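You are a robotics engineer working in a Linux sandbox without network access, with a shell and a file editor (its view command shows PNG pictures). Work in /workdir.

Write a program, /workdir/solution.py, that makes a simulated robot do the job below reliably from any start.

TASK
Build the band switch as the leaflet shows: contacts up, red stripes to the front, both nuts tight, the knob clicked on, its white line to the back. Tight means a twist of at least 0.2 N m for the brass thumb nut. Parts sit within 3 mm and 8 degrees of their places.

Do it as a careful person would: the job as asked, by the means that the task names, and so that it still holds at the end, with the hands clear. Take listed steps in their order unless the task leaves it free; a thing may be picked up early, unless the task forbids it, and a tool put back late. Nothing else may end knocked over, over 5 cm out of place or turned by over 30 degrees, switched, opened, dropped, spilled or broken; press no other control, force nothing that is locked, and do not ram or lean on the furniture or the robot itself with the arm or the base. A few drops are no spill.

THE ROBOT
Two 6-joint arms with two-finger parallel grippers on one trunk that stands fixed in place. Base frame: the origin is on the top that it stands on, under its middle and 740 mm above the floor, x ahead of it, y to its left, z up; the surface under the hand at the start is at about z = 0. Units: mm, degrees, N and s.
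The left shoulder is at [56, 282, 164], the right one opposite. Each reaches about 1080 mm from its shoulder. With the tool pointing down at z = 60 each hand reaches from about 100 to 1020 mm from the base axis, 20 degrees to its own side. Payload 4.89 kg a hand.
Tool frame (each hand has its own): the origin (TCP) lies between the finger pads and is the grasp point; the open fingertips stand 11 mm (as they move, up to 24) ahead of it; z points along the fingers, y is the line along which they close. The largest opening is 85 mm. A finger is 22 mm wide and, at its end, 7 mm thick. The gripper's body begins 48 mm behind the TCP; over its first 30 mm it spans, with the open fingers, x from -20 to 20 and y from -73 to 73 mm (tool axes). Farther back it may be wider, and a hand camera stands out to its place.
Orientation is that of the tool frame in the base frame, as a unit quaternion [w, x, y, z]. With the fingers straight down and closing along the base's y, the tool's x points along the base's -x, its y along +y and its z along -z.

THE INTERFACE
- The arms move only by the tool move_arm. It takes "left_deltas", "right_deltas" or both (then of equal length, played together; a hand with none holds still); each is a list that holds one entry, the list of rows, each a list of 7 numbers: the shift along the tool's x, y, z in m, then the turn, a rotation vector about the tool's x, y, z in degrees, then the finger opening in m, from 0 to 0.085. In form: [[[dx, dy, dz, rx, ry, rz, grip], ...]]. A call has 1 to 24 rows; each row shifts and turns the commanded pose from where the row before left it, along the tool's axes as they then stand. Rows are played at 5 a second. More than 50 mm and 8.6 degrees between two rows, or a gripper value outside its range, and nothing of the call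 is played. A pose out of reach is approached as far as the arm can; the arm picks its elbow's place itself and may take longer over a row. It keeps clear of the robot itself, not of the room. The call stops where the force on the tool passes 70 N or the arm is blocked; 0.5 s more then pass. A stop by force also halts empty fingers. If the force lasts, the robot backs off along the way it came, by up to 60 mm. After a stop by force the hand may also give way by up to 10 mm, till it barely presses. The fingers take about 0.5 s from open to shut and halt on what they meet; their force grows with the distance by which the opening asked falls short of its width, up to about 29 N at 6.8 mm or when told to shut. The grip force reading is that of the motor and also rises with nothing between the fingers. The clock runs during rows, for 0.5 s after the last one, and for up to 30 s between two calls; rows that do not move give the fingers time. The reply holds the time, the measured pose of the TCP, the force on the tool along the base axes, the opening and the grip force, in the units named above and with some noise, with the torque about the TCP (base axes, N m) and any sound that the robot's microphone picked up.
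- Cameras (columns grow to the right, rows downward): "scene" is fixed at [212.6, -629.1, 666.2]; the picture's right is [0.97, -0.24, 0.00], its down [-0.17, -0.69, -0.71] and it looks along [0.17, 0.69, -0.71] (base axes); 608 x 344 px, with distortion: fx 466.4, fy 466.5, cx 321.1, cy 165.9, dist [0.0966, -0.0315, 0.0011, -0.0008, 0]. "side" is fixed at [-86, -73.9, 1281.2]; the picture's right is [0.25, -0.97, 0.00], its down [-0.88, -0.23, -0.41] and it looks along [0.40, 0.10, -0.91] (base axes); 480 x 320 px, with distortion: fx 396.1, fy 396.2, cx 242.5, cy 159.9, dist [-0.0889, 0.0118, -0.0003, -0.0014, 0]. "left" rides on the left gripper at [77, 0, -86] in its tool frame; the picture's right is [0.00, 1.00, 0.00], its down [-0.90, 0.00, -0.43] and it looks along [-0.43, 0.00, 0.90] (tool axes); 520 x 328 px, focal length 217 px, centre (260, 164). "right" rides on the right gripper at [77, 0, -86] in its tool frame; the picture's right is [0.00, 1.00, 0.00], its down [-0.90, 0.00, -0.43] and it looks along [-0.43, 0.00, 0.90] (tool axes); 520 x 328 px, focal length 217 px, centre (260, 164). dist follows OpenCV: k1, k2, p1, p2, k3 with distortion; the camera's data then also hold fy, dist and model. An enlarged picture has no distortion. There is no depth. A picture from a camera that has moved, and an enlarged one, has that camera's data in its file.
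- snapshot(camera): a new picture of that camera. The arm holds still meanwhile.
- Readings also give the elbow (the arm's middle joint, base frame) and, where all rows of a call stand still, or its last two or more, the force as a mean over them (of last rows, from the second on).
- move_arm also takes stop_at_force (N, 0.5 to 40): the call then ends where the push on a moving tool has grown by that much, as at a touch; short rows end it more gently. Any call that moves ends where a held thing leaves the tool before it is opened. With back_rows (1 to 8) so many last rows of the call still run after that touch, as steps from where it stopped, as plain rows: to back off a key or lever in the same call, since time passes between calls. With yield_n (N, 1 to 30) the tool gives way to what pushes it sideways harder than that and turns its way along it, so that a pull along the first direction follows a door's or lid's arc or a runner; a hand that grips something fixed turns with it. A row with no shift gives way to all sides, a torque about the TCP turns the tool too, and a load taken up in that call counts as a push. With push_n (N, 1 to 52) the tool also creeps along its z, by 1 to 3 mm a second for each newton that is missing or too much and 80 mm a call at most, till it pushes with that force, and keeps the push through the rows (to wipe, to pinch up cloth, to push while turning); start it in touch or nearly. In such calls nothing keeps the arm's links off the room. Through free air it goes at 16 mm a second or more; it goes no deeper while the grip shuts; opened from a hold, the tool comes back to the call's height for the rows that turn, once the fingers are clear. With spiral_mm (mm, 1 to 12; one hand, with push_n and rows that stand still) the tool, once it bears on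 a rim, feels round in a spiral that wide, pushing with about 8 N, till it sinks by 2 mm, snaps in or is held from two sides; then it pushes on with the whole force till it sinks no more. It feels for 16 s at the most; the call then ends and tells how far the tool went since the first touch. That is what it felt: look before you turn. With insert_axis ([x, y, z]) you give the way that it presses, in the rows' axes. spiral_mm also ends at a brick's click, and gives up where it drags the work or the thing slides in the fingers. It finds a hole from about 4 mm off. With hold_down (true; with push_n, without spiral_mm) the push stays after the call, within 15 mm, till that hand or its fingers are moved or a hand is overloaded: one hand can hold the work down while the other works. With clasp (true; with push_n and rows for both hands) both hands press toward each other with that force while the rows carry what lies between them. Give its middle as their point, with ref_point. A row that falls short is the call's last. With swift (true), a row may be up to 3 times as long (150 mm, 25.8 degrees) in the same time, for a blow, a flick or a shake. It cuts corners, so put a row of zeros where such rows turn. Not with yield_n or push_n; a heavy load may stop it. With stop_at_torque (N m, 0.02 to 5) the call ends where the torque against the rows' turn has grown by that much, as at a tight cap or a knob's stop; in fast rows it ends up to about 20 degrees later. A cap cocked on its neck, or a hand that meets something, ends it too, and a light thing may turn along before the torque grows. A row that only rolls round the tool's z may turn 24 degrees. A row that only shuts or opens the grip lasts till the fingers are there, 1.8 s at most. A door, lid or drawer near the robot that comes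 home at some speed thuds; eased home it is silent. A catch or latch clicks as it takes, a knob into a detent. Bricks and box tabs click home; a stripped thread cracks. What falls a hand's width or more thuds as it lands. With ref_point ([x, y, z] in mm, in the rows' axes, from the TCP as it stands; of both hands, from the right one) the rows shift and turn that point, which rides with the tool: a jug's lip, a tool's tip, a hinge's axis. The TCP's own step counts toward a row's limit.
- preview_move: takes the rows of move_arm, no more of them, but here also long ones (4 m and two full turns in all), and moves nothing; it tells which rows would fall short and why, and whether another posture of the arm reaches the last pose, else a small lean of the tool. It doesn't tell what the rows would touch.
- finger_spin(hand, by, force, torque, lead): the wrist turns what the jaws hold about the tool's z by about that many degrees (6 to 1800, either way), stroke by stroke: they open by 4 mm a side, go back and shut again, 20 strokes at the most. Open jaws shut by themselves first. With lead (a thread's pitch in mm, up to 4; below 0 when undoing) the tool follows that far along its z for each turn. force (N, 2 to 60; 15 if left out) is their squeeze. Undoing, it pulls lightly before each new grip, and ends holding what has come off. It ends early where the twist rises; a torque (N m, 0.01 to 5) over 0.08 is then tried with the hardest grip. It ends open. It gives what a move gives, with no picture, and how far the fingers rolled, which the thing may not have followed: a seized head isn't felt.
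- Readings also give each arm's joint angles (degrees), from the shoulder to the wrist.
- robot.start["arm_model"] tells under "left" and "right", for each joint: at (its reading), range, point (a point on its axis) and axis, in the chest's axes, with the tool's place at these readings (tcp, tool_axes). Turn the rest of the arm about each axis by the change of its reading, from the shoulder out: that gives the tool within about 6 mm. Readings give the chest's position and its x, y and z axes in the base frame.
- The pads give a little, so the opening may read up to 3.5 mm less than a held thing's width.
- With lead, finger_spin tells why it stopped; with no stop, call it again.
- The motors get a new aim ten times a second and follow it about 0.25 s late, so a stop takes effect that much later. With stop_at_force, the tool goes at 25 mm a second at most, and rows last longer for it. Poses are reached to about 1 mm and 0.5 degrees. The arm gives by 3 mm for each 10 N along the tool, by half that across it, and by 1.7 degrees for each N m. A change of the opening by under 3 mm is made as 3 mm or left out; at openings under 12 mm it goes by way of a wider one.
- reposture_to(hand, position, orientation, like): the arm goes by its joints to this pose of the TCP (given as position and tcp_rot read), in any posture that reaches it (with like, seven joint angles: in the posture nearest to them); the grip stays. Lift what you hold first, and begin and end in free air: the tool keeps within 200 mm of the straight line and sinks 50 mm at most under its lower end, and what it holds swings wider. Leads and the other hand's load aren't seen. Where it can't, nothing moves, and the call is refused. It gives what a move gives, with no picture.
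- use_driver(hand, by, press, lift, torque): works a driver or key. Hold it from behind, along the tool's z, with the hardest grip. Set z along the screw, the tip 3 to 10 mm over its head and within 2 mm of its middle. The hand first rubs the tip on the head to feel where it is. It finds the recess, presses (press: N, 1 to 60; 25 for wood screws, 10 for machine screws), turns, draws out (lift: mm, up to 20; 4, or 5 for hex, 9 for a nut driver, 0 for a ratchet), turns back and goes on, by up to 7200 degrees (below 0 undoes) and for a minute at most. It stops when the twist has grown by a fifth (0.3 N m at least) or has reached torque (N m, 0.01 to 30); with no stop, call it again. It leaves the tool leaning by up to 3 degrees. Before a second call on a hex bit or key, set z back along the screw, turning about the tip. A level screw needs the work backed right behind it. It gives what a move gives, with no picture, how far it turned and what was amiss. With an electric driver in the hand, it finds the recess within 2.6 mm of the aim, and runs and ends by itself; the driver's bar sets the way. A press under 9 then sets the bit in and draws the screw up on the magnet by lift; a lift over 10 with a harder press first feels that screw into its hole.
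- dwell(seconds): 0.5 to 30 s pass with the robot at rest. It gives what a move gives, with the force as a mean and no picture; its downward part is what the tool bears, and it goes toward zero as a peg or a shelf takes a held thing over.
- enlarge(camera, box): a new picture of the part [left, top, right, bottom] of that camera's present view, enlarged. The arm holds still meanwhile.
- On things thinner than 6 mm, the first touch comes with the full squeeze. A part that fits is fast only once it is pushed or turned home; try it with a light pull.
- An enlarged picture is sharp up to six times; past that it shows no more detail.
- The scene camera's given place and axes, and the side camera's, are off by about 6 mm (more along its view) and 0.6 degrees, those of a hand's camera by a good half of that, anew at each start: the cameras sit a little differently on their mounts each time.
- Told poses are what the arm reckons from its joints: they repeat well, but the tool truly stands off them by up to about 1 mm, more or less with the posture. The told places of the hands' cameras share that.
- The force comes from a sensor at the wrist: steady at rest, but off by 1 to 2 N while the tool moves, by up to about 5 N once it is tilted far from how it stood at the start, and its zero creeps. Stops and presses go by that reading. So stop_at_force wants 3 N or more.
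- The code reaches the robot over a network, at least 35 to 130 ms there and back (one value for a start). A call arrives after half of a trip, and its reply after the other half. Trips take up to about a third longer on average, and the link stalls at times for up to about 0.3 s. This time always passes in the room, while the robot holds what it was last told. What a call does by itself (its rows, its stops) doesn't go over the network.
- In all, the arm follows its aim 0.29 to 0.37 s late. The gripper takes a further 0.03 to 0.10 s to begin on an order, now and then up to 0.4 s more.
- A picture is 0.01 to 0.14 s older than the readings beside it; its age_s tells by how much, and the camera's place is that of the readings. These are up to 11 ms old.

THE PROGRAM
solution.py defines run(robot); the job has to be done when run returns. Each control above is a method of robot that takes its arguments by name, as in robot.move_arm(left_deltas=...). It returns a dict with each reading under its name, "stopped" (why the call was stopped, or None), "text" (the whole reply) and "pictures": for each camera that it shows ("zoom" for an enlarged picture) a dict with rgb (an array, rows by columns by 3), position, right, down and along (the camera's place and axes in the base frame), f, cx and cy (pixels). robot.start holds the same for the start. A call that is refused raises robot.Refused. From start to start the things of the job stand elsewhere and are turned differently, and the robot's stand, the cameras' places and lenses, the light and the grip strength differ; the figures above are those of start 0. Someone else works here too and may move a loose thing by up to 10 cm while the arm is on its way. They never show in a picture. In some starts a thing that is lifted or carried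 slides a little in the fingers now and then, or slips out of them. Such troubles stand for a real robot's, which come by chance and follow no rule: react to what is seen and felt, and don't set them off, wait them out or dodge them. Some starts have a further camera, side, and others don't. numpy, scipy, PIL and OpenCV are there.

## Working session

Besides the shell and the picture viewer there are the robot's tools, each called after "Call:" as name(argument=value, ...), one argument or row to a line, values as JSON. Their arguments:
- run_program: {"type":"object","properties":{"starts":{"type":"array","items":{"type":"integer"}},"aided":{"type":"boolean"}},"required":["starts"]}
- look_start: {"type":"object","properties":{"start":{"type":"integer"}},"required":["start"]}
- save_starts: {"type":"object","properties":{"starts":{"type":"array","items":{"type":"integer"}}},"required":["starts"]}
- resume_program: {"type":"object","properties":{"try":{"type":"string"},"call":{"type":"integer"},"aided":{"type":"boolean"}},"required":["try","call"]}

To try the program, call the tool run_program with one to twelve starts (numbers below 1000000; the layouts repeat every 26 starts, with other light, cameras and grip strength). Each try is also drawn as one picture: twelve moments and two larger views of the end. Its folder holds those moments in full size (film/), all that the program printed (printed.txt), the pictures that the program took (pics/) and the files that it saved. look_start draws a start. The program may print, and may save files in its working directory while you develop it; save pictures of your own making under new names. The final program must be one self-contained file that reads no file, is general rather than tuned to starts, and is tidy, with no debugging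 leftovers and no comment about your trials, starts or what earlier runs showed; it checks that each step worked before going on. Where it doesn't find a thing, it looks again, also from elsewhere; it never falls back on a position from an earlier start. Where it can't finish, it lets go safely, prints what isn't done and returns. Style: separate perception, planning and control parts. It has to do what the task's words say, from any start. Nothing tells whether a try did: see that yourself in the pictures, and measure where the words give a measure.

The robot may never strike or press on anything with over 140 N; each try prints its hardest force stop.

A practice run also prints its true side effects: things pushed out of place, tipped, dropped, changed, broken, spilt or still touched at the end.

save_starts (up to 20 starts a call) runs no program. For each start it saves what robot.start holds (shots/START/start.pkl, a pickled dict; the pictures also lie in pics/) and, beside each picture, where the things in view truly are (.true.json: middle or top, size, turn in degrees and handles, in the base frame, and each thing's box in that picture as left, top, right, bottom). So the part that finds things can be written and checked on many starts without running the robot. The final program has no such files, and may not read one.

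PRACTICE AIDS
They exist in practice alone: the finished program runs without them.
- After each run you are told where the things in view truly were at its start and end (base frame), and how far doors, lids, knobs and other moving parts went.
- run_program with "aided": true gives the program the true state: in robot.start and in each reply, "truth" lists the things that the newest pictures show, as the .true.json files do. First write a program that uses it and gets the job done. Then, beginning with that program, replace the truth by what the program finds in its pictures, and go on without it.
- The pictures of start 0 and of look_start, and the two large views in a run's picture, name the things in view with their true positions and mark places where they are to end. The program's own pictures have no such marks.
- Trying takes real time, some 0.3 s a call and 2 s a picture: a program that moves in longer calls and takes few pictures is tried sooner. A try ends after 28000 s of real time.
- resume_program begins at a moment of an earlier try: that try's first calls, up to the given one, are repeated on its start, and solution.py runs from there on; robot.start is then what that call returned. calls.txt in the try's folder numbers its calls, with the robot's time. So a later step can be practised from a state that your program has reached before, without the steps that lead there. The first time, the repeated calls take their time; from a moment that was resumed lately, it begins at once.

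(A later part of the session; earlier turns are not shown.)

Call:
run_program(
  starts=[3,4,7,10,18,20],
  aided=true,
)

```text
start 3: the program ran to its end; ended at 142 s after 132 calls; force stops 0; side effects: none; picture: runs/012_start3/film.png
truly, at the start (base frame, mm): white wafer middle [260.0, 225.0, 21.0], turned -109.0 degrees; brown wafer middle [177.0, 254.0, 21.0], turned -109.0 degrees; blue dial plate middle [344.0, 196.0, 20.0], turned -109.0 degrees; long white spacer middle [437.0, -88.0, 18.0], turned -88.0 degrees; short brass spacer middle [438.0, -138.0, 15.0], turned -88.0 degrees; long white spacer middle [440.0, -188.0, 18.0], turned -88.0 degrees; long white spacer middle [382.0, -90.0, 18.0], turned -88.0 degrees; short brass spacer middle [383.0, -140.0, 15.0], turned -88.0 degrees; long white spacer middle [385.0, -190.0, 18.0], turned -88.0 degrees; brass thumb nut middle [205.0, -6.0, 7.0], turned -54.0 degrees; brass thumb nut middle [252.0, -154.0, 7.0], turned -105.0 degrees; pointer knob middle [319.0, -244.0, 11.0], turned -111.0 degrees; leaflet middle [623.0, 3.0, 133.0], turned -90.0 degrees; peg board middle [411.0, -139.0, 9.0], turned -88.0 degrees; wafer rest middle [260.0, 225.0, 9.0], turned -109.0 degrees; switch part carton middle [670.0, 520.0, 35.0], turned -85.0 degrees
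truly, at the end (base frame, mm): white wafer middle [300.0, 49.0, 31.0], turned -90.0 degrees; brown wafer middle [177.0, 254.0, 21.0], turned -109.0 degrees; blue dial plate middle [344.0, 196.0, 20.0], turned -109.0 degrees; long white spacer middle [301.0, 9.0, 43.0], turned -89.0 degrees; short brass spacer middle [301.0, 9.0, 21.0], turned -88.0 degrees; long white spacer middle [300.0, 91.0, 87.0], turned -88.0 degrees; long white spacer middle [382.0, -90.0, 18.0], turned -88.0 degrees; short brass spacer middle [300.0, 90.0, 21.0], turned -87.0 degrees; long white spacer middle [385.0, -190.0, 18.0], turned -88.0 degrees; brass thumb nut middle [205.0, -6.0, 7.0], turned -54.0 degrees; brass thumb nut middle [252.0, -154.0, 7.0], turned -105.0 degrees; pointer knob middle [319.0, -244.0, 11.0], turned -111.0 degrees; peg board middle [412.0, -139.0, 9.0], turned -88.0 degrees; switch frame middle [300.0, 50.0, 55.0], turned -90.0 degrees; switch part carton middle [670.0, 520.0, 35.0], turned -85.0 degrees; wafer rest middle [260.0, 225.0, 9.0], turned -109.0 degrees
 hover None  14.0 (array([ 0.4, -0.9,  0.3]), 1, -88.0)
down: bottom z 14.3 t 41.7 p [300.2, -2.3, 42.3] q [-0.183, 0.682, 0.684, 0.183] F [-0.5, -1.5, 1.7] T [0.17, -0.06, -0.02] gap 14.0 gf 43.0 stop stopped in row 17 (right hand): the force on the tool changed by as much as was asked; the commanded pose now lies on the row's line,  
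short grip t 53.4 p [383.0, -139.8, 34.9] q [-0.001, -0.706, 0.708, 0.001] F [0.0, -0.1, 0.4] T [0.02, 0.0, 0.01] gap 14.0 gf 42.6 stop None 
   lift None  14.0 (array([ 0.2, -0.1,  0.2]), 1, -88.0)
   hover None  14.0 (array([ 0.5, -0.6,  1.1]), 0, -88.0)
down: bottom z 14.1 t 64.1 p [300.5, 90.0, 41.4] q [-0.001, -0.706, 0.708, 0.001] F [0.5, -0.4, 0.9] T [0.05, 0.07, 0.02] gap 14.0 gf 42.4 stop stopped in row 17 (right hand): the force on the tool changed by as much as was asked; the commanded pose now lies on the row's line, as 
white grip t 78.0 p [256.9, 215.6, 32.5] q [-0.148, 0.786, 0.562, 0.212] F [0.8, -2.5, 3.1] T [0.45, 0.23, 0.16] gap 56.0 gf 42.3 stop None 
   lift None  56.0 (array([ 0.3, -0. , -0.6]), 0, -109.0)
   hover None  56.0 (array([ 0.3, -0. , -0.8]), 0, -90.0)
down: bottom z 37.8 t 87.7 p [300.6, 39.8, 51.8] q [-0.182, 0.684, 0.682, 0.184] F [0.9, -2.4, -0.2] T [0.31, 0.13, 0.04] gap 56.0 gf 42.5 stop stopped in row 17 (left hand): the force on the tool changed by as much as was asked; the commanded pose now lies on the row's line, as  
long  grip t 102.0 p [437.5, -99.8, 36.2] q [-0.182, 0.682, 0.684, 0.184] F [-1.3, -1.1, 0.4] T [0.13, -0.12, -0.06] gap 14.0 gf 42.6 stop None 
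   lift None  14.0 (array([ 0.5, -0.2, -0.3]), 1, -89.0)
   hover None  14.0 (array([ 0.5, -1.1, -0.4]), 1, -89.0)
down: bottom z 32.9 t 111.5 p [300.7, -2.3, 60.9] q [-0.183, 0.682, 0.684, 0.185] F [-0.3, -1.5, 1.5] T [0.16, -0.01, 0.01] gap 14.0 gf 43.3 stop stopped in row 13 (right hand): the force on the tool changed by as much as was asked; the commanded pose now lies on the row's line,  
long  grip t 123.0 p [440.4, -188.7, 35.7] q [0.002, -0.706, 0.708, 0.001] F [-0.3, -0.3, 0.1] T [0.05, -0.06, 0.01] gap 14.0 gf 42.8 stop None 
   lift None  14.0 (array([-0.2,  0.2, -0. ]), 1, -88.0)
   hover None  14.0 (array([-0. , -0.1, -0.3]), 1, -88.0)
down: bottom z 77.3 t 130.1 p [300.1, 90.2, 104.6] q [0.002, -0.706, 0.708, 0.001] F [0.4, 0.1, 1.0] T [0.0, 0.03, 0.02] gap 14.0 gf 42.3 stop stopped in row 6 (right hand): the force on the tool changed by as much as was asked; the commanded pose now lies on the row's line, as f

start 4: the program ran to its end; ended at 148 s after 132 calls; force stops 0; side effects: none; picture: runs/012_start4/film.png
truly, at the start (base frame, mm): white wafer middle [283.0, 285.0, 21.0], turned -97.0 degrees; brown wafer middle [196.0, 295.0, 21.0], turned -97.0 degrees; blue dial plate middle [371.0, 275.0, 20.0], turned -97.0 degrees; long white spacer middle [429.0, -149.0, 18.0], turned -81.0 degrees; short brass spacer middle [438.0, -198.0, 15.0], turned -81.0 degrees; long white spacer middle [446.0, -248.0, 18.0], turned -81.0 degrees; long white spacer middle [375.0, -158.0, 18.0], turned -81.0 degrees; short brass spacer middle [383.0, -207.0, 15.0], turned -81.0 degrees; long white spacer middle [391.0, -257.0, 18.0], turned -81.0 degrees; brass thumb nut middle [218.0, -65.0, 7.0], turned -113.0 degrees; brass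 thumb nut middle [421.0, -87.0, 7.0], turned -123.0 degrees; pointer knob middle [279.0, -187.0, 11.0], turned -81.0 degrees; leaflet middle [623.0, 8.0, 133.0], turned -90.0 degrees; switch part carton middle [670.0, 520.0, 35.0], turned -85.0 degrees; wafer rest middle [283.0, 285.0, 9.0], turned -97.0 degrees; peg board middle [410.0, -203.0, 9.0], turned -81.0 degrees
truly, at the end (base frame, mm): white wafer middle [301.0, 50.0, 31.0], turned -90.0 degrees; brown wafer middle [196.0, 295.0, 21.0], turned -97.0 degrees; blue dial plate middle [371.0, 275.0, 20.0], turned -97.0 degrees; long white spacer middle [301.0, 11.0, 43.0], turned -80.0 degrees; short brass spacer middle [300.0, 11.0, 21.0], turned -65.0 degrees; long white spacer middle [300.0, 91.0, 43.0], turned -79.0 degrees; long white spacer middle [375.0, -158.0, 18.0], turned -80.0 degrees; short brass spacer middle [301.0, 90.0, 21.0], turned -63.0 degrees; long white spacer middle [392.0, -257.0, 18.0], turned -80.0 degrees; brass thumb nut middle [218.0, -65.0, 7.0], turned -113.0 degrees; brass thumb nut middle [421.0, -87.0, 7.0], turned -123.0 degrees; pointer knob middle [279.0, -187.0, 11.0], turned -81.0 degrees; peg board middle [411.0, -203.0, 9.0], turned -81.0 degrees; switch frame middle [300.0, 50.0, 55.0], turned -90.0 degrees; wafer rest middle [283.0, 285.0, 9.0], turned -97.0 degrees; switch part carton middle [670.0, 520.0, 35.0], turned -85.0 degrees
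F [-1.5, -1.0, -0.2] T [0.15, -0.21, -0.13] gap 13.6 gf 27.5 stop None 
   lift None  13.6 (array([-0.3,  0.6, -0.9]), 1, -80.0)
   hover None  13.3 (array([ 0.2,  0.2, -0.3]), 1, -65.0)
down: bottom z 14.4 t 43.0 p [300.2, -1.4, 42.4] q [-0.183, 0.682, 0.684, 0.183] F [-2.1, -0.7, -0.1] T [0.13, -0.31, -0.19] gap 13.3 gf 27.4 stop stopped in row 17 (right hand): the force on the tool changed by as much as was asked; the commanded pose now lies on the row's line, 
short grip t 55.1 p [383.4, -206.7, 35.8] q [-0.001, -0.707, 0.708, 0.001] F [-0.3, 0.4, 0.2] T [-0.07, -0.06, -0.01] gap 13.6 gf 28.3 stop None 
   lift None  13.6 (array([-0.3, -0. , -0.5]), 0, -80.0)
   hover None  13.6 (array([ 0.7, -0.1, -0.6]), 0, -80.0)
down: bottom z 77.1 t 63.6 p [300.4, 90.3, 104.4] q [-0.001, -0.707, 0.708, 0.001] F [-0.2, -0.1, -0.4] T [0.01, -0.04, -0.01] gap 13.6 gf 28.1 stop stopped in row 6 (right hand): the force on the tool changed by as much as was asked; the commanded pose now lies on the row's line 
white grip t 77.9 p [282.0, 274.8, 32.2] q [-0.172, 0.722, 0.642, 0.192] F [-0.8, -0.8, 1.3] T [-0.01, -0.12, -0.02] gap 56.0 gf 28.3 stop None 
   lift None  56.0 (array([ 0.2,  1.8, -0.1]), 0, -97.0)
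   hover None  56.0 (array([-0.3,  1.6,  0. ]), 0, -90.0)
down: bottom z 37.6 t 88.2 p [300.8, 39.7, 51.6] q [-0.18, 0.682, 0.685, 0.183] F [-0.9, 0.3, 1.8] T [-0.14, -0.1, -0.04] gap 56.0 gf 27.7 stop stopped in row 17 (left hand): the force on the tool changed by as much as was asked; the commanded pose now lies on the row's line, as  
long  grip t 102.1 p [429.5, -161.7, 35.7] q [-0.183, 0.682, 0.683, 0.186] F [-2.3, -0.6, -0.8] T [0.16, -0.31, -0.19] gap 13.6 gf 27.9 stop None 
   lift None  13.6 (array([0.5, 0.2, 0.3]), 1, -80.0)
   hover None  13.6 (array([ 0.4, -0. ,  0.4]), 1, -80.0)
down: bottom z 32.6 t 111.8 p [300.4, -2.1, 60.6] q [-0.184, 0.682, 0.683, 0.187] F [-4.0, -1.3, 5.9] T [0.26, -0.26, -0.17] gap 13.6 gf 28.1 stop None 
long  grip t 124.5 p [445.9, -248.2, 35.2] q [0.001, -0.706, 0.708, -0.001] F [-0.6, 0.6, 0.0] T [-0.1, -0.1, 0.0] gap 13.6 gf 27.3 stop None 
   lift None  13.6 (array([0.2, 0.2, 0.6]), 1, -79.0)
   hover None  13.6 (array([0.4, 0. , 0.5]), 1, -79.0)
down: bottom z 32.9 t 135.2 p [299.9, 90.8, 60.2] q [0.001, -0.706, 0.708, -0.001] F [-0.3, 0.3, 0.8] T [-0.03, -0.07, 0.0] gap 13.6 gf 28.0 stop stopped in row 13 (right hand): the force on the tool changed by as much as was asked; the commanded pose now lies on the row's line,

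start 7: the program ran to its end; ended at 142 s after 130 calls; force stops 0; side effects: none; picture: runs/012_start7/film.png
truly, at the start (base frame, mm): white wafer middle [251.0, 261.0, 21.0], turned -104.0 degrees; brown wafer middle [166.0, 283.0, 21.0], turned -104.0 degrees; blue dial plate middle [337.0, 239.0, 20.0], turned -104.0 degrees; long white spacer middle [423.0, -114.0, 18.0], turned -91.0 degrees; short brass spacer middle [422.0, -164.0, 15.0], turned -91.0 degrees; long white spacer middle [421.0, -214.0, 18.0], turned -91.0 degrees; long white spacer middle [368.0, -113.0, 18.0], turned -91.0 degrees; short brass spacer middle [367.0, -163.0, 15.0], turned -91.0 degrees; long white spacer middle [367.0, -213.0, 18.0], turned -91.0 degrees; brass thumb nut middle [203.0, -24.0, 7.0], turned -118.0 degrees; brass thumb nut middle [265.0, -106.0, 7.0], turned -120.0 degrees; pointer knob middle [284.0, -169.0, 11.0], turned -98.0 degrees; peg board middle [395.0, -163.0, 9.0], turned -91.0 degrees; leaflet middle [624.0, 52.0, 133.0], turned -90.0 degrees; switch part carton middle [670.0, 520.0, 35.0], turned -85.0 degrees
truly, at the end (base frame, mm): white wafer middle [300.0, 50.0, 31.0], turned -90.0 degrees; brown wafer middle [166.0, 282.0, 21.0], turned -104.0 degrees; blue dial plate middle [337.0, 239.0, 20.0], turned -104.0 degrees; long white spacer middle [300.0, 10.0, 43.0], turned -126.0 degrees; short brass spacer middle [300.0, 11.0, 21.0], turned -91.0 degrees; long white spacer middle [300.0, 91.0, 87.0], turned -91.0 degrees; long white spacer middle [368.0, -113.0, 18.0], turned -91.0 degrees; short brass spacer middle [300.0, 90.0, 21.0], turned -129.0 degrees; long white spacer middle [366.0, -213.0, 18.0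], turned -91.0 degrees; brass thumb nut middle [203.0, -24.0, 7.0], turned -118.0 degrees; brass thumb nut middle [265.0, -106.0, 7.0], turned -120.0 degrees; pointer knob middle [284.0, -169.0, 11.0], turned -98.0 degrees; peg board middle [394.0, -163.0, 9.0], turned -91.0 degrees; switch frame middle [300.0, 50.0, 55.0], turned -90.0 degrees; switch part carton middle [670.0, 520.0, 35.0], turned -85.0 degrees; wafer rest middle [251.0, 261.0, 9.0], turned -104.0 degrees
, 0.136] F [0.0, -0.1, -0.2] T [0.06, 0.02, 0.02] gap 85.2 gf 0.0 stop None 
short grip t 30.9 p [421.3, -176.5, 36.1] q [-0.183, 0.683, 0.683, 0.184] F [0.7, -1.2, -0.6] T [0.21, 0.07, 0.04] gap 14.0 gf 26.7 stop None 
   lift None  14.0 (array([ 0.2,  0.4, -0.3]), 1, -91.0)
   hover None  14.0 (array([ 0. ,  0.8, -0.2]), 1, -91.0)
down: bottom z 13.7 t 40.0 p [300.3, -1.7, 41.7] q [-0.185, 0.681, 0.683, 0.187] F [-3.2, -1.6, 8.5] T [0.4, 0.06, 0.05] gap 14.0 gf 27.1 stop None 
short grip t 52.2 p [367.3, -162.6, 35.2] q [0.0, 0.708, -0.707, 0.0] F [0.0, 0.3, 0.8] T [-0.02, 0.04, 0.02] gap 14.0 gf 26.7 stop None 
   lift None  14.0 (array([ 0.1, -0.2,  0.5]), 0, -130.0)
   hover None  14.0 (array([ 0.1, -0.2,  0.2]), 0, -130.0)
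down: bottom z 14.3 t 61.9 p [300.0, 90.0, 41.6] q [0.0, 0.708, -0.707, 0.0] F [-1.0, 0.1, 1.5] T [-0.04, -0.13, 0.01] gap 14.0 gf 26.8 stop stopped in row 17 (right hand): the force on the tool changed by as much as was asked; the commanded pose now lies on the row's line, as fa 
white grip t 76.3 p [248.9, 250.7, 32.4] q [-0.158, 0.76, 0.596, 0.205] F [-1.8, 1.3, 4.0] T [-0.08, -0.14, -0.1] gap 56.0 gf 26.2 stop None 
   lift None  56.0 (array([0.3, 0.2, 0.3]), 0, -104.0)
   hover None  56.0 (array([-0.3,  0.7, -0.6]), 0, -90.0)
down: bottom z 38.3 t 86.2 p [300.7, 39.8, 52.3] q [-0.182, 0.682, 0.685, 0.182] F [-1.4, 0.7, 2.4] T [-0.19, -0.15, -0.07] gap 56.0 gf 26.7 stop stopped in row 17 (left hand): the force on the tool changed by as much as was asked; the commanded pose now lies on the row's line, a 
long  grip t 100.6 p [423.2, -126.7, 35.7] q [-0.182, 0.683, 0.683, 0.184] F [0.0, -1.1, 0.4] T [0.1, 0.03, 0.03] gap 14.0 gf 26.8 stop None 
   lift None  14.0 (array([-0.5,  0.6,  0.4]), 0, -91.0)
   hover None  13.7 (array([0.1, 0.3, 1.4]), 1, -125.0)
down: bottom z 32.2 t 109.8 p [300.1, -2.3, 60.2] q [-0.183, 0.682, 0.684, 0.185] F [0.2, -0.5, 2.8] T [0.21, 0.05, 0.02] gap 13.7 gf 27.3 stop None 
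long  grip t 122.0 p [420.9, -214.6, 35.5] q [0.001, -0.707, 0.708, -0.001] F [0.4, 0.5, 0.3] T [-0.05, 0.06, 0.0] gap 14.0 gf 27.0 stop None 
   lift None  14.0 (array([0.5, 1.4, 0.5]), 1, -91.0)
   hover None  14.0 (array([-0. ,  0.5,  0.6]), 1, -91.0)
down: bottom z 77.0 t 130.5 p [300.3, 90.3, 104.3] q [0.001, -0.707, 0.708, -0.001] F [0.3, 0.0, 0.8] T [-0.01, 0.03, 0.0] gap 14.0 gf 26.9 stop stopped in row 6 (right hand): the force on the tool changed by as much as was asked; the commanded pose now lies on the row's line, as

start 10: the program ran to its end; ended at 145 s after 132 calls; force stops 0; side effects: none; picture: runs/012_start10/film.png
truly, at the start (base frame, mm): white wafer middle [248.0, 211.0, 21.0], turned -68.0 degrees; brown wafer middle [166.0, 178.0, 21.0], turned -68.0 degrees; blue dial plate middle [330.0, 243.0, 20.0], turned -68.0 degrees; long white spacer middle [436.0, -100.0, 18.0], turned -74.0 degrees; short brass spacer middle [450.0, -148.0, 15.0], turned -74.0 degrees; long white spacer middle [464.0, -196.0, 18.0], turned -74.0 degrees; long white spacer middle [383.0, -115.0, 18.0], turned -74.0 degrees; short brass spacer middle [397.0, -163.0, 15.0], turned -74.0 degrees; long white spacer middle [411.0, -211.0, 18.0], turned -74.0 degrees; brass thumb nut middle [249.0, -108.0, 7.0], turned -127.0 degrees; brass thumb nut middle [281.0, -189.0, 7.0], turned -67.0 degrees; pointer knob middle [281.0, -249.0, 11.0], turned -75.0 degrees; leaflet middle [634.0, 0.0, 133.0], turned -90.0 degrees; switch frame middle [300.0, 0.0, 55.0], turned -90.0 degrees; wafer rest middle [248.0, 211.0, 9.0], turned -68.0 degrees; peg board middle [423.0, -156.0, 9.0], turned -74.0 degrees
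truly, at the end (base frame, mm): white wafer middle [301.0, 1.0, 31.0], turned -90.0 degrees; brown wafer middle [166.0, 178.0, 21.0], turned -68.0 degrees; blue dial plate middle [330.0, 243.0, 20.0], turned -68.0 degrees; long white spacer middle [300.0, -39.0, 43.0], turned -69.0 degrees; short brass spacer middle [301.0, -39.0, 21.0], turned -67.0 degrees; long white spacer middle [301.0, 41.0, 43.0], turned -70.0 degrees; long white spacer middle [384.0, -115.0, 18.0], turned -74.0 degrees; short brass spacer middle [301.0, 41.0, 21.0], turned -68.0 degrees; long white spacer middle [412.0, -211.0, 18.0], turned -74.0 degrees; brass thumb nut middle [249.0, -108.0, 7.0], turned -127.0 degrees; brass thumb nut middle [281.0, -189.0, 7.0], turned -67.0 degrees; pointer knob middle [281.0, -249.0, 11.0], turned -75.0 degrees; peg board middle [424.0, -156.0, 9.0], turned -74.0 degrees; switch frame middle [300.0, 0.0, 55.0], turned -90.0 degrees; switch part carton middle [670.0, 470.0, 35.0], turned -85.0 degrees; wafer rest middle [248.0, 211.0, 9.0], turned -68.0 degrees
682, 0.684, 0.183] F [-0.1, 1.8, 0.4] T [-0.27, 0.01, 0.03] gap 13.2 gf 31.8 stop None 
   lift None  13.2 (array([ 0.8,  0.5, -0.4]), 0, -64.0)
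   hover None  12.8 (array([-0. , -0.3, -1.3]), 1, -66.0)
down: bottom z 15.1 t 43.1 p [300.4, -51.4, 43.1] q [-0.185, 0.681, 0.684, 0.185] F [-0.4, 1.8, 1.6] T [-0.31, -0.08, -0.03] gap 12.8 gf 31.8 stop stopped in row 17 (right hand): the force on the tool changed by as much as was asked; the commanded pose now lies on the row's line, 
short grip t 54.6 p [397.1, -163.1, 35.6] q [-0.001, -0.707, 0.708, -0.003] F [-0.2, 1.0, 1.4] T [-0.15, -0.05, 0.01] gap 13.2 gf 31.7 stop None 
   lift None  13.2 (array([ 1.1, -0.4, -0.8]), 0, -70.0)
   hover None  12.8 (array([0. , 0. , 1.4]), 0, -68.0)
down: bottom z 13.7 t 63.9 p [300.0, 40.1, 41.0] q [-0.001, -0.706, 0.708, -0.004] F [-0.2, 0.0, 1.5] T [-0.02, -0.03, 0.01] gap 12.8 gf 31.8 stop stopped in row 17 (right hand): the force on the tool changed by as much as was asked; the commanded pose now lies on the row's line, 
white grip t 77.6 p [251.3, 201.6, 32.0] q [-0.213, 0.541, 0.8, 0.147] F [0.3, 1.0, 0.5] T [-0.15, 0.01, 0.02] gap 56.0 gf 31.7 stop None 
   lift None  56.0 (array([-0.4,  0.1,  0.5]), 1, -68.0)
   hover None  56.0 (array([0.1, 0.4, 0.4]), 1, -90.0)
down: bottom z 38.8 t 87.5 p [300.6, -9.7, 52.8] q [-0.183, 0.684, 0.682, 0.183] F [-0.2, 1.6, 2.1] T [-0.2, -0.01, -0.01] gap 56.0 gf 31.3 stop stopped in row 16 (left hand): the force on the tool changed by as much as was asked; the commanded pose now lies on the row's line, as 
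long  grip t 102.3 p [436.7, -112.9, 36.1] q [-0.188, 0.682, 0.683, 0.183] F [-0.4, 1.9, 0.5] T [-0.32, -0.04, -0.01] gap 13.2 gf 31.6 stop None 
   lift None  13.2 (array([0.8, 0.5, 0.7]), 1, -70.0)
   hover None  12.8 (array([0.1, 0.1, 1.2]), 0, -69.0)
down: bottom z 31.3 t 111.5 p [299.8, -52.1, 59.3] q [-0.186, 0.683, 0.683, 0.182] F [-1.3, 0.9, 5.9] T [-0.22, 0.04, 0.04] gap 12.8 gf 31.8 stop None 
long  grip t 123.7 p [464.6, -196.1, 35.4] q [0.002, 0.707, -0.707, -0.001] F [-0.1, 1.4, 0.5] T [-0.22, 0.0, 0.02] gap 13.2 gf 31.6 stop None 
   lift None  13.2 (array([1.1, 0.4, 0.1]), 1, -70.0)
   hover None  13.2 (array([0.7, 0.6, 0.7]), 0, -70.0)
down: bottom z 32.5 t 133.9 p [300.3, 40.2, 59.8] q [0.002, 0.707, -0.707, 0.001] F [0.0, -0.2, 2.2] T [-0.02, 0.03, 0.02] gap 13.2 gf 31.7 stop stopped in row 13 (right hand): the force on the tool changed by as much as was asked; the commanded pose now lies on the row's line, a

start 18: the program ran to its end; ended at 154 s after 130 calls; force stops 0; side effects: none; picture: runs/012_start18/film.png
truly, at the start (base frame, mm): white wafer middle [321.0, 265.0, 21.0], turned -84.0 degrees; brown wafer middle [234.0, 256.0, 21.0], turned -84.0 degrees; blue dial plate middle [409.0, 273.0, 20.0], turned -84.0 degrees; long white spacer middle [489.0, -138.0, 18.0], turned -106.0 degrees; short brass spacer middle [475.0, -186.0, 15.0], turned -106.0 degrees; long white spacer middle [461.0, -234.0, 18.0], turned -106.0 degrees; long white spacer middle [437.0, -123.0, 18.0], turned -106.0 degrees; short brass spacer middle [422.0, -171.0, 15.0], turned -106.0 degrees; long white spacer middle [408.0, -219.0, 18.0], turned -106.0 degrees; brass thumb nut middle [274.0, -98.0, 7.0], turned -74.0 degrees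; brass thumb nut middle [388.0, -24.0, 7.0], turned -122.0 degrees; pointer knob middle [278.0, -233.0, 11.0], turned -126.0 degrees; leaflet middle [634.0, 50.0, 133.0], turned -90.0 degrees; peg board middle [449.0, -179.0, 9.0], turned -106.0 degrees; switch part carton middle [670.0, 520.0, 35.0], turned -85.0 degrees; wafer rest middle [321.0, 265.0, 9.0], turned -84.0 degrees
truly, at the end (base frame, mm): white wafer middle [300.0, 49.0, 31.0], turned -91.0 degrees; brown wafer middle [234.0, 256.0, 21.0], turned -84.0 degrees; blue dial plate middle [409.0, 273.0, 20.0], turned -84.0 degrees; long white spacer middle [299.0, 9.0, 43.0], turned -108.0 degrees; short brass spacer middle [299.0, 9.0, 21.0], turned -110.0 degrees; long white spacer middle [300.0, 90.0, 43.0], turned -109.0 degrees; long white spacer middle [436.0, -123.0, 18.0], turned -106.0 degrees; short brass spacer middle [300.0, 90.0, 21.0], turned -115.0 degrees; long white spacer middle [408.0, -219.0, 18.0], turned -106.0 degrees; brass thumb nut middle [274.0, -98.0, 7.0], turned -74.0 degrees; brass thumb nut middle [388.0, -24.0, 7.0], turned -122.0 degrees; pointer knob middle [278.0, -233.0, 11.0], turned -126.0 degrees; peg board middle [448.0, -179.0, 9.0], turned -106.0 degrees; switch frame middle [300.0, 50.0, 55.0], turned -90.0 degrees; wafer rest middle [321.0, 265.0, 9.0], turned -84.0 degrees; switch part carton middle [670.0, 520.0, 35.0], turned -85.0 degrees
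2] F [1.3, 1.0, 0.6] T [-0.13, 0.2, 0.11] gap 13.3 gf 43.0 stop None 
   lift None  13.3 (array([-0.7,  0.4,  0.2]), 1, -109.0)
   hover None  13.3 (array([ 0.4, -0.7, -0.4]), 1, -109.0)
down: bottom z 14.1 t 43.2 p [300.0, -2.3, 42.1] q [-0.182, 0.683, 0.684, 0.182] F [2.1, 1.3, 0.7] T [-0.17, 0.28, 0.17] gap 13.3 gf 43.9 stop stopped in row 17 (right hand): the force on the tool changed by as much as was asked; the commanded pose now lies on the row's line, as  
short grip t 55.7 p [421.7, -170.6, 35.3] q [0.003, -0.705, 0.709, 0.001] F [-0.4, 0.7, -0.1] T [-0.1, -0.07, 0.01] gap 13.3 gf 44.0 stop None 
   lift None  13.3 (array([-0.3, -0.1,  0.1]), 0, -115.0)
   hover None  13.3 (array([-0.3, -0.2,  0.1]), 0, -115.0)
down: bottom z 14.5 t 67.1 p [300.3, 90.4, 41.8] q [0.003, -0.705, 0.709, 0.001] F [-0.4, -0.1, 0.0] T [0.01, -0.04, 0.01] gap 13.3 gf 44.0 stop stopped in row 17 (right hand): the force on the tool changed by as much as was asked; the commanded pose now lies on the row's line, a 
white grip t 82.6 p [322.1, 254.6, 31.7] q [-0.192, 0.647, 0.717, 0.173] F [0.7, -0.5, 0.4] T [0.0, 0.09, -0.01] gap 55.9 gf 42.9 stop None 
   lift None  55.9 (array([-0.7,  0.4,  0.3]), 0, -84.0)
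   hover None  55.9 (array([-0.1,  0.6,  0. ]), 0, -90.0)
down: bottom z 38.1 t 93.1 p [300.6, 40.6, 52.1] q [-0.181, 0.684, 0.682, 0.186] F [1.8, -1.8, 1.2] T [0.05, 0.19, 0.05] gap 55.9 gf 43.4 stop stopped in row 17 (left hand): the force on the tool changed by as much as was asked; the commanded pose now lies on the row's line, as f 
long  grip t 106.5 p [488.8, -149.8, 35.8] q [-0.182, 0.681, 0.686, 0.181] F [1.3, 1.3, -0.3] T [-0.15, 0.2, 0.12] gap 13.3 gf 44.1 stop None 
   lift None  13.3 (array([ 0.3, -0.3, -0.2]), 0, -107.0)
   hover None  13.3 (array([-0.2, -1.1,  0.3]), 0, -108.0)
down: bottom z 32.7 t 116.7 p [299.5, -2.1, 60.7] q [-0.184, 0.68, 0.686, 0.183] F [0.5, 1.6, 7.5] T [0.01, 0.18, 0.1] gap 13.3 gf 44.0 stop None 
long  grip t 129.7 p [461.6, -234.2, 34.9] q [0.003, 0.71, -0.704, -0.001] F [-0.2, 0.1, -0.1] T [0.0, -0.03, 0.01] gap 13.3 gf 43.7 stop None 
   lift None  13.3 (array([-0.3,  0.3,  0.2]), 0, -109.0)
   hover None  13.3 (array([-0.5,  0.6,  0.9]), 0, -109.0)
down: bottom z 32.5 t 140.8 p [300.0, 89.7, 59.8] q [0.003, 0.71, -0.704, -0.001] F [0.0, 0.3, 0.6] T [-0.02, -0.04, 0.01] gap 13.3 gf 43.6 stop stopped in row 13 (right hand): the force on the tool changed by as much as was asked; the commanded pose now lies on the row's line, a

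start 20: the program ran to its end; ended at 151 s after 131 calls; force stops 0; side effects: none; picture: runs/012_start20/film.png
truly, at the start (base frame, mm): white wafer middle [301.0, 287.0, 21.0], turned -60.0 degrees; brown wafer middle [225.0, 243.0, 21.0], turned -60.0 degrees; blue dial plate middle [377.0, 331.0, 20.0], turned -60.0 degrees; long white spacer middle [440.0, -115.0, 18.0], turned -70.0 degrees; short brass spacer middle [457.0, -162.0, 15.0], turned -70.0 degrees; long white spacer middle [474.0, -209.0, 18.0], turned -70.0 degrees; long white spacer middle [389.0, -134.0, 18.0], turned -70.0 degrees; short brass spacer middle [406.0, -181.0, 15.0], turned -70.0 degrees; long white spacer middle [422.0, -228.0, 18.0], turned -70.0 degrees; brass thumb nut middle [423.0, 42.0, 7.0], turned -92.0 degrees; brass thumb nut middle [312.0, -137.0, 7.0], turned -80.0 degrees; pointer knob middle [251.0, -131.0, 11.0], turned -97.0 degrees; leaflet middle [629.0, 52.0, 133.0], turned -90.0 degrees; peg board middle [431.0, -172.0, 9.0], turned -70.0 degrees; switch part carton middle [670.0, 520.0, 35.0], turned -85.0 degrees; wafer rest middle [301.0, 287.0, 9.0], turned -60.0 degrees
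truly, at the end (base frame, mm): white wafer middle [300.0, 50.0, 31.0], turned -91.0 degrees; brown wafer middle [225.0, 243.0, 21.0], turned -60.0 degrees; blue dial plate middle [377.0, 331.0, 20.0], turned -60.0 degrees; long white spacer middle [301.0, 10.0, 43.0], turned -70.0 degrees; short brass spacer middle [301.0, 10.0, 21.0], turned -70.0 degrees; long white spacer middle [301.0, 90.0, 87.0], turned -70.0 degrees; long white spacer middle [389.0, -134.0, 18.0], turned -70.0 degrees; long white spacer middle [423.0, -228.0, 18.0], turned -70.0 degrees; brass thumb nut middle [423.0, 42.0, 7.0], turned -92.0 degrees; brass thumb nut middle [312.0, -137.0, 7.0], turned -80.0 degrees; pointer knob middle [251.0, -131.0, 11.0], turned -97.0 degrees; peg board middle [432.0, -172.0, 9.0], turned -70.0 degrees; switch frame middle [301.0, 50.0, 55.0], turned -90.0 degrees; wafer rest middle [301.0, 287.0, 9.0], turned -60.0 degrees; switch part carton middle [670.0, 520.0, 35.0], turned -85.0 degrees; leaflet middle [629.0, 52.0, 133.0], turned -90.0 degrees
over None  13.2 (array([0.2, 0.2, 0.2]), 0, -70.0)
down: bottom z 76.8 t 42.2 p [300.6, -2.1, 104.8] q [-0.181, 0.685, 0.681, 0.182] F [-0.6, 0.0, -0.1] T [-0.05, 0.0, 0.0] gap 12.8 gf 21.8 stop stopped in row 6 (right hand): the force on the tool changed by as much as was asked; the commanded pose now lies on the row's line, as  
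short grip t 54.7 p [405.7, -180.8, 35.3] q [-0.002, 0.71, -0.704, -0.002] F [0.2, -0.2, 0.2] T [0.05, 0.02, -0.01] gap 13.2 gf 21.5 stop None 
   lift None  13.2 (array([ 0.2, -0.1,  0.3]), 0, -69.0)
   hover None  13.2 (array([ 0.6, -0.1,  0.1]), 0, -69.0)
down: bottom z 14.6 t 66.2 p [300.3, 90.2, 41.9] q [-0.002, 0.71, -0.704, -0.002] F [-0.4, -0.4, 1.0] T [0.06, -0.04, 0.0] gap 13.2 gf 22.2 stop stopped in row 17 (right hand): the force on the tool changed by as much as was asked; the commanded pose now lies on the row's line, a 
white grip t 81.3 p [306.2, 279.0, 31.9] q [-0.224, 0.483, 0.836, 0.13] F [-0.8, -1.8, 1.0] T [0.15, -0.08, -0.1] gap 55.9 gf 21.1 stop None 
   lift None  55.9 (array([-0. ,  0.3,  0.3]), 0, -60.0)
   hover None  55.9 (array([ 0.3, -0.6,  0.5]), 0, -90.0)
down: bottom z 38.5 t 92.0 p [300.9, 40.8, 52.5] q [-0.18, 0.683, 0.684, 0.183] F [-1.2, -0.6, 1.5] T [0.09, -0.06, -0.03] gap 55.9 gf 21.9 stop stopped in row 17 (left hand): the force on the tool changed by as much as was asked; the commanded pose now lies on the row's line, as 
long  grip t 107.5 p [439.8, -127.0, 36.8] q [-0.181, 0.685, 0.682, 0.183] F [-0.1, -0.3, 0.4] T [0.01, -0.02, -0.02] gap 13.2 gf 21.9 stop None 
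   lift None  13.2 (array([ 1.1,  0.2, -0.4]), 0, -70.0)
   hover None  13.2 (array([ 0.4, -0.3, -0.2]), 0, -70.0)
down: bottom z 33.4 t 117.8 p [300.2, -1.9, 61.4] q [-0.183, 0.684, 0.682, 0.184] F [0.7, -0.3, 1.9] T [0.0, 0.06, 0.02] gap 13.2 gf 21.7 stop stopped in row 13 (right hand): the force on the tool changed by as much as was asked; the commanded pose now lies on the row's line, as  
long  grip t 130.5 p [474.2, -208.6, 35.5] q [0.001, -0.705, 0.709, -0.002] F [-0.5, -0.5, 0.0] T [0.09, -0.08, -0.01] gap 13.2 gf 22.1 stop None 
   lift None  13.2 (array([ 0.9, -0.3,  0.4]), 0, -70.0)
   hover None  13.2 (array([ 0.6, -1. , -0. ]), 0, -70.0)
down: bottom z 77.0 t 138.5 p [300.5, 90.1, 104.3] q [0.002, -0.705, 0.709, -0.003] F [-0.1, -0.4, 1.2] T [0.09, -0.02, 0.01] gap 13.2 gf 21.6 stop stopped in row 6 (right hand): the force on the tool changed by as much as was asked; the commanded pose now lies on the row's line,
```

```bash
cd /workdir; ls runs; for d in runs/01[2-7]*; do echo == $d; grep -v '^cal' $d/printed.txt | sed -E 's/ q \[[^]]*\]//; s/ T \[[^]]*\]//; s/\(right hand\): the force on the tool changed.*//' | cut -c1-250; done
```

```text
002_start1
004_start0
005_start0
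006_start0
007_start0
008_start0
009_start0
010_start0
011_start0
012_start10
012_start18
012_start20
012_start3
012_start4
012_start7
== runs/012_start10
short grip t 32.8 p [450.4, -160.6, 36.3] F [-0.1, 1.8, 0.4] gap 13.2 gf 31.8 stop None 
   lift None  13.2 (array([ 0.8,  0.5, -0.4]), 0, -64.0)
   hover None  12.8 (array([-0. , -0.3, -1.3]), 1, -66.0)
down: bottom z 15.1 t 43.1 p [300.4, -51.4, 43.1] F [-0.4, 1.8, 1.6] gap 12.8 gf 31.8 stop stopped in row 17 
short grip t 54.6 p [397.1, -163.1, 35.6] F [-0.2, 1.0, 1.4] gap 13.2 gf 31.7 stop None 
   lift None  13.2 (array([ 1.1, -0.4, -0.8]), 0, -70.0)
   hover None  12.8 (array([0. , 0. , 1.4]), 0, -68.0)
down: bottom z 13.7 t 63.9 p [300.0, 40.1, 41.0] F [-0.2, 0.0, 1.5] gap 12.8 gf 31.8 stop stopped in row 17 
white grip t 77.6 p [251.3, 201.6, 32.0] F [0.3, 1.0, 0.5] gap 56.0 gf 31.7 stop None 
   lift None  56.0 (array([-0.4,  0.1,  0.5]), 1, -68.0)
   hover None  56.0 (array([0.1, 0.4, 0.4]), 1, -90.0)
down: bottom z 38.8 t 87.5 p [300.6, -9.7, 52.8] F [-0.2, 1.6, 2.1] gap 56.0 gf 31.3 stop stopped in row 16 (left hand): the force on the tool changed by as much as was asked; the commanded pose now lies on the row's line, as 
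long  grip t 102.3 p [436.7, -112.9, 36.1] F [-0.4, 1.9, 0.5] gap 13.2 gf 31.6 stop None 
   lift None  13.2 (array([0.8, 0.5, 0.7]), 1, -70.0)
   hover None  12.8 (array([0.1, 0.1, 1.2]), 0, -69.0)
down: bottom z 31.3 t 111.5 p [299.8, -52.1, 59.3] F [-1.3, 0.9, 5.9] gap 12.8 gf 31.8 stop None 
long  grip t 123.7 p [464.6, -196.1, 35.4] F [-0.1, 1.4, 0.5] gap 13.2 gf 31.6 stop None 
   lift None  13.2 (array([1.1, 0.4, 0.1]), 1, -70.0)
   hover None  13.2 (array([0.7, 0.6, 0.7]), 0, -70.0)
down: bottom z 32.5 t 133.9 p [300.3, 40.2, 59.8] F [0.0, -0.2, 2.2] gap 13.2 gf 31.7 stop stopped in row 13 
== runs/012_start18
short grip t 32.0 p [474.8, -198.3, 36.3] F [1.3, 1.0, 0.6] gap 13.3 gf 43.0 stop None 
   lift None  13.3 (array([-0.7,  0.4,  0.2]), 1, -109.0)
   hover None  13.3 (array([ 0.4, -0.7, -0.4]), 1, -109.0)
down: bottom z 14.1 t 43.2 p [300.0, -2.3, 42.1] F [2.1, 1.3, 0.7] gap 13.3 gf 43.9 stop stopped in row 17 
short grip t 55.7 p [421.7, -170.6, 35.3] F [-0.4, 0.7, -0.1] gap 13.3 gf 44.0 stop None 
   lift None  13.3 (array([-0.3, -0.1,  0.1]), 0, -115.0)
   hover None  13.3 (array([-0.3, -0.2,  0.1]), 0, -115.0)
down: bottom z 14.5 t 67.1 p [300.3, 90.4, 41.8] F [-0.4, -0.1, 0.0] gap 13.3 gf 44.0 stop stopped in row 17 
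white grip t 82.6 p [322.1, 254.6, 31.7] F [0.7, -0.5, 0.4] gap 55.9 gf 42.9 stop None 
   lift None  55.9 (array([-0.7,  0.4,  0.3]), 0, -84.0)
   hover None  55.9 (array([-0.1,  0.6,  0. ]), 0, -90.0)
down: bottom z 38.1 t 93.1 p [300.6, 40.6, 52.1] F [1.8, -1.8, 1.2] gap 55.9 gf 43.4 stop stopped in row 17 (left hand): the force on the tool changed by as much as was asked; the commanded pose now lies on the row's line, as f 
long  grip t 106.5 p [488.8, -149.8, 35.8] F [1.3, 1.3, -0.3] gap 13.3 gf 44.1 stop None 
   lift None  13.3 (array([ 0.3, -0.3, -0.2]), 0, -107.0)
   hover None  13.3 (array([-0.2, -1.1,  0.3]), 0, -108.0)
down: bottom z 32.7 t 116.7 p [299.5, -2.1, 60.7] F [0.5, 1.6, 7.5] gap 13.3 gf 44.0 stop None 
long  grip t 129.7 p [461.6, -234.2, 34.9] F [-0.2, 0.1, -0.1] gap 13.3 gf 43.7 stop None 
   lift None  13.3 (array([-0.3,  0.3,  0.2]), 0, -109.0)
   hover None  13.3 (array([-0.5,  0.6,  0.9]), 0, -109.0)
down: bottom z 32.5 t 140.8 p [300.0, 89.7, 59.8] F [0.0, 0.3, 0.6] gap 13.3 gf 43.6 stop stopped in row 13 
== runs/012_start20
short grip t 33.4 p [456.5, -174.2, 36.4] F [0.5, -0.2, 0.8] gap 13.2 gf 21.6 stop None 
   lift None  13.2 (array([ 0.4, -0.9,  0.1]), 0, -70.0)
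   hover None  13.2 (array([0.2, 0.2, 0.2]), 0, -70.0)
down: bottom z 76.8 t 42.2 p [300.6, -2.1, 104.8] F [-0.6, 0.0, -0.1] gap 12.8 gf 21.8 stop stopped in row 6 
short grip t 54.7 p [405.7, -180.8, 35.3] F [0.2, -0.2, 0.2] gap 13.2 gf 21.5 stop None 
   lift None  13.2 (array([ 0.2, -0.1,  0.3]), 0, -69.0)
   hover None  13.2 (array([ 0.6, -0.1,  0.1]), 0, -69.0)
down: bottom z 14.6 t 66.2 p [300.3, 90.2, 41.9] F [-0.4, -0.4, 1.0] gap 13.2 gf 22.2 stop stopped in row 17 
white grip t 81.3 p [306.2, 279.0, 31.9] F [-0.8, -1.8, 1.0] gap 55.9 gf 21.1 stop None 
   lift None  55.9 (array([-0. ,  0.3,  0.3]), 0, -60.0)
   hover None  55.9 (array([ 0.3, -0.6,  0.5]), 0, -90.0)
down: bottom z 38.5 t 92.0 p [300.9, 40.8, 52.5] F [-1.2, -0.6, 1.5] gap 55.9 gf 21.9 stop stopped in row 17 (left hand): the force on the tool changed by as much as was asked; the commanded pose now lies on the row's line, as 
long  grip t 107.5 p [439.8, -127.0, 36.8] F [-0.1, -0.3, 0.4] gap 13.2 gf 21.9 stop None 
   lift None  13.2 (array([ 1.1,  0.2, -0.4]), 0, -70.0)
   hover None  13.2 (array([ 0.4, -0.3, -0.2]), 0, -70.0)
down: bottom z 33.4 t 117.8 p [300.2, -1.9, 61.4] F [0.7, -0.3, 1.9] gap 13.2 gf 21.7 stop stopped in row 13 
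long  grip t 130.5 p [474.2, -208.6, 35.5] F [-0.5, -0.5, 0.0] gap 13.2 gf 22.1 stop None 
   lift None  13.2 (array([ 0.9, -0.3,  0.4]), 0, -70.0)
   hover None  13.2 (array([ 0.6, -1. , -0. ]), 0, -70.0)
down: bottom z 77.0 t 138.5 p [300.5, 90.1, 104.3] F [-0.1, -0.4, 1.2] gap 13.2 gf 21.6 stop stopped in row 6 
== runs/012_start3
short grip t 31.4 p [438.7, -149.8, 36.2] F [-0.5, -0.4, 0.6] gap 14.0 gf 42.9 stop None 
   lift None  14.0 (array([-0.2, -0.3,  0.3]), 1, -88.0)
   hover None  14.0 (array([ 0.4, -0.9,  0.3]), 1, -88.0)
down: bottom z 14.3 t 41.7 p [300.2, -2.3, 42.3] F [-0.5, -1.5, 1.7] gap 14.0 gf 43.0 stop stopped in row 17 
short grip t 53.4 p [383.0, -139.8, 34.9] F [0.0, -0.1, 0.4] gap 14.0 gf 42.6 stop None 
   lift None  14.0 (array([ 0.2, -0.1,  0.2]), 1, -88.0)
   hover None  14.0 (array([ 0.5, -0.6,  1.1]), 0, -88.0)
down: bottom z 14.1 t 64.1 p [300.5, 90.0, 41.4] F [0.5, -0.4, 0.9] gap 14.0 gf 42.4 stop stopped in row 17 
white grip t 78.0 p [256.9, 215.6, 32.5] F [0.8, -2.5, 3.1] gap 56.0 gf 42.3 stop None 
   lift None  56.0 (array([ 0.3, -0. , -0.6]), 0, -109.0)
   hover None  56.0 (array([ 0.3, -0. , -0.8]), 0, -90.0)
down: bottom z 37.8 t 87.7 p [300.6, 39.8, 51.8] F [0.9, -2.4, -0.2] gap 56.0 gf 42.5 stop stopped in row 17 (left hand): the force on the tool changed by as much as was asked; the commanded pose now lies on the row's line, as  
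long  grip t 102.0 p [437.5, -99.8, 36.2] F [-1.3, -1.1, 0.4] gap 14.0 gf 42.6 stop None 
   lift None  14.0 (array([ 0.5, -0.2, -0.3]), 1, -89.0)
   hover None  14.0 (array([ 0.5, -1.1, -0.4]), 1, -89.0)
down: bottom z 32.9 t 111.5 p [300.7, -2.3, 60.9] F [-0.3, -1.5, 1.5] gap 14.0 gf 43.3 stop stopped in row 13 
long  grip t 123.0 p [440.4, -188.7, 35.7] F [-0.3, -0.3, 0.1] gap 14.0 gf 42.8 stop None 
   lift None  14.0 (array([-0.2,  0.2, -0. ]), 1, -88.0)
   hover None  14.0 (array([-0. , -0.1, -0.3]), 1, -88.0)
down: bottom z 77.3 t 130.1 p [300.1, 90.2, 104.6] F [0.4, 0.1, 1.0] gap 14.0 gf 42.3 stop stopped in row 6 
== runs/012_start4
short grip t 32.2 p [437.7, -210.5, 36.5] F [-1.5, -1.0, -0.2] gap 13.6 gf 27.5 stop None 
   lift None  13.6 (array([-0.3,  0.6, -0.9]), 1, -80.0)
   hover None  13.3 (array([ 0.2,  0.2, -0.3]), 1, -65.0)
down: bottom z 14.4 t 43.0 p [300.2, -1.4, 42.4] F [-2.1, -0.7, -0.1] gap 13.3 gf 27.4 stop stopped in row 17 
short grip t 55.1 p [383.4, -206.7, 35.8] F [-0.3, 0.4, 0.2] gap 13.6 gf 28.3 stop None 
   lift None  13.6 (array([-0.3, -0. , -0.5]), 0, -80.0)
   hover None  13.6 (array([ 0.7, -0.1, -0.6]), 0, -80.0)
down: bottom z 77.1 t 63.6 p [300.4, 90.3, 104.4] F [-0.2, -0.1, -0.4] gap 13.6 gf 28.1 stop stopped in row 6 
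white grip t 77.9 p [282.0, 274.8, 32.2] F [-0.8, -0.8, 1.3] gap 56.0 gf 28.3 stop None 
   lift None  56.0 (array([ 0.2,  1.8, -0.1]), 0, -97.0)
   hover None  56.0 (array([-0.3,  1.6,  0. ]), 0, -90.0)
down: bottom z 37.6 t 88.2 p [300.8, 39.7, 51.6] F [-0.9, 0.3, 1.8] gap 56.0 gf 27.7 stop stopped in row 17 (left hand): the force on the tool changed by as much as was asked; the commanded pose now lies on the row's line, as  
long  grip t 102.1 p [429.5, -161.7, 35.7] F [-2.3, -0.6, -0.8] gap 13.6 gf 27.9 stop None 
   lift None  13.6 (array([0.5, 0.2, 0.3]), 1, -80.0)
   hover None  13.6 (array([ 0.4, -0. ,  0.4]), 1, -80.0)
down: bottom z 32.6 t 111.8 p [300.4, -2.1, 60.6] F [-4.0, -1.3, 5.9] gap 13.6 gf 28.1 stop None 
long  grip t 124.5 p [445.9, -248.2, 35.2] F [-0.6, 0.6, 0.0] gap 13.6 gf 27.3 stop None 
   lift None  13.6 (array([0.2, 0.2, 0.6]), 1, -79.0)
   hover None  13.6 (array([0.4, 0. , 0.5]), 1, -79.0)
down: bottom z 32.9 t 135.2 p [299.9, 90.8, 60.2] F [-0.3, 0.3, 0.8] gap 13.6 gf 28.0 stop stopped in row 13 
== runs/012_start7
short grip t 30.9 p [421.3, -176.5, 36.1] F [0.7, -1.2, -0.6] gap 14.0 gf 26.7 stop None 
   lift None  14.0 (array([ 0.2,  0.4, -0.3]), 1, -91.0)
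   hover None  14.0 (array([ 0. ,  0.8, -0.2]), 1, -91.0)
down: bottom z 13.7 t 40.0 p [300.3, -1.7, 41.7] F [-3.2, -1.6, 8.5] gap 14.0 gf 27.1 stop None 
short grip t 52.2 p [367.3, -162.6, 35.2] F [0.0, 0.3, 0.8] gap 14.0 gf 26.7 stop None 
   lift None  14.0 (array([ 0.1, -0.2,  0.5]), 0, -130.0)
   hover None  14.0 (array([ 0.1, -0.2,  0.2]), 0, -130.0)
down: bottom z 14.3 t 61.9 p [300.0, 90.0, 41.6] F [-1.0, 0.1, 1.5] gap 14.0 gf 26.8 stop stopped in row 17 
white grip t 76.3 p [248.9, 250.7, 32.4] F [-1.8, 1.3, 4.0] gap 56.0 gf 26.2 stop None 
   lift None  56.0 (array([0.3, 0.2, 0.3]), 0, -104.0)
   hover None  56.0 (array([-0.3,  0.7, -0.6]), 0, -90.0)
down: bottom z 38.3 t 86.2 p [300.7, 39.8, 52.3] F [-1.4, 0.7, 2.4] gap 56.0 gf 26.7 stop stopped in row 17 (left hand): the force on the tool changed by as much as was asked; the commanded pose now lies on the row's line, a 
long  grip t 100.6 p [423.2, -126.7, 35.7] F [0.0, -1.1, 0.4] gap 14.0 gf 26.8 stop None 
   lift None  14.0 (array([-0.5,  0.6,  0.4]), 0, -91.0)
   hover None  13.7 (array([0.1, 0.3, 1.4]), 1, -125.0)
down: bottom z 32.2 t 109.8 p [300.1, -2.3, 60.2] F [0.2, -0.5, 2.8] gap 13.7 gf 27.3 stop None 
long  grip t 122.0 p [420.9, -214.6, 35.5] F [0.4, 0.5, 0.3] gap 14.0 gf 27.0 stop None 
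   lift None  14.0 (array([0.5, 1.4, 0.5]), 1, -91.0)
   hover None  14.0 (array([-0. ,  0.5,  0.6]), 1, -91.0)
down: bottom z 77.0 t 130.5 p [300.3, 90.3, 104.3] F [0.3, 0.0, 0.8] gap 14.0 gf 26.9 stop stopped in row 6 
```

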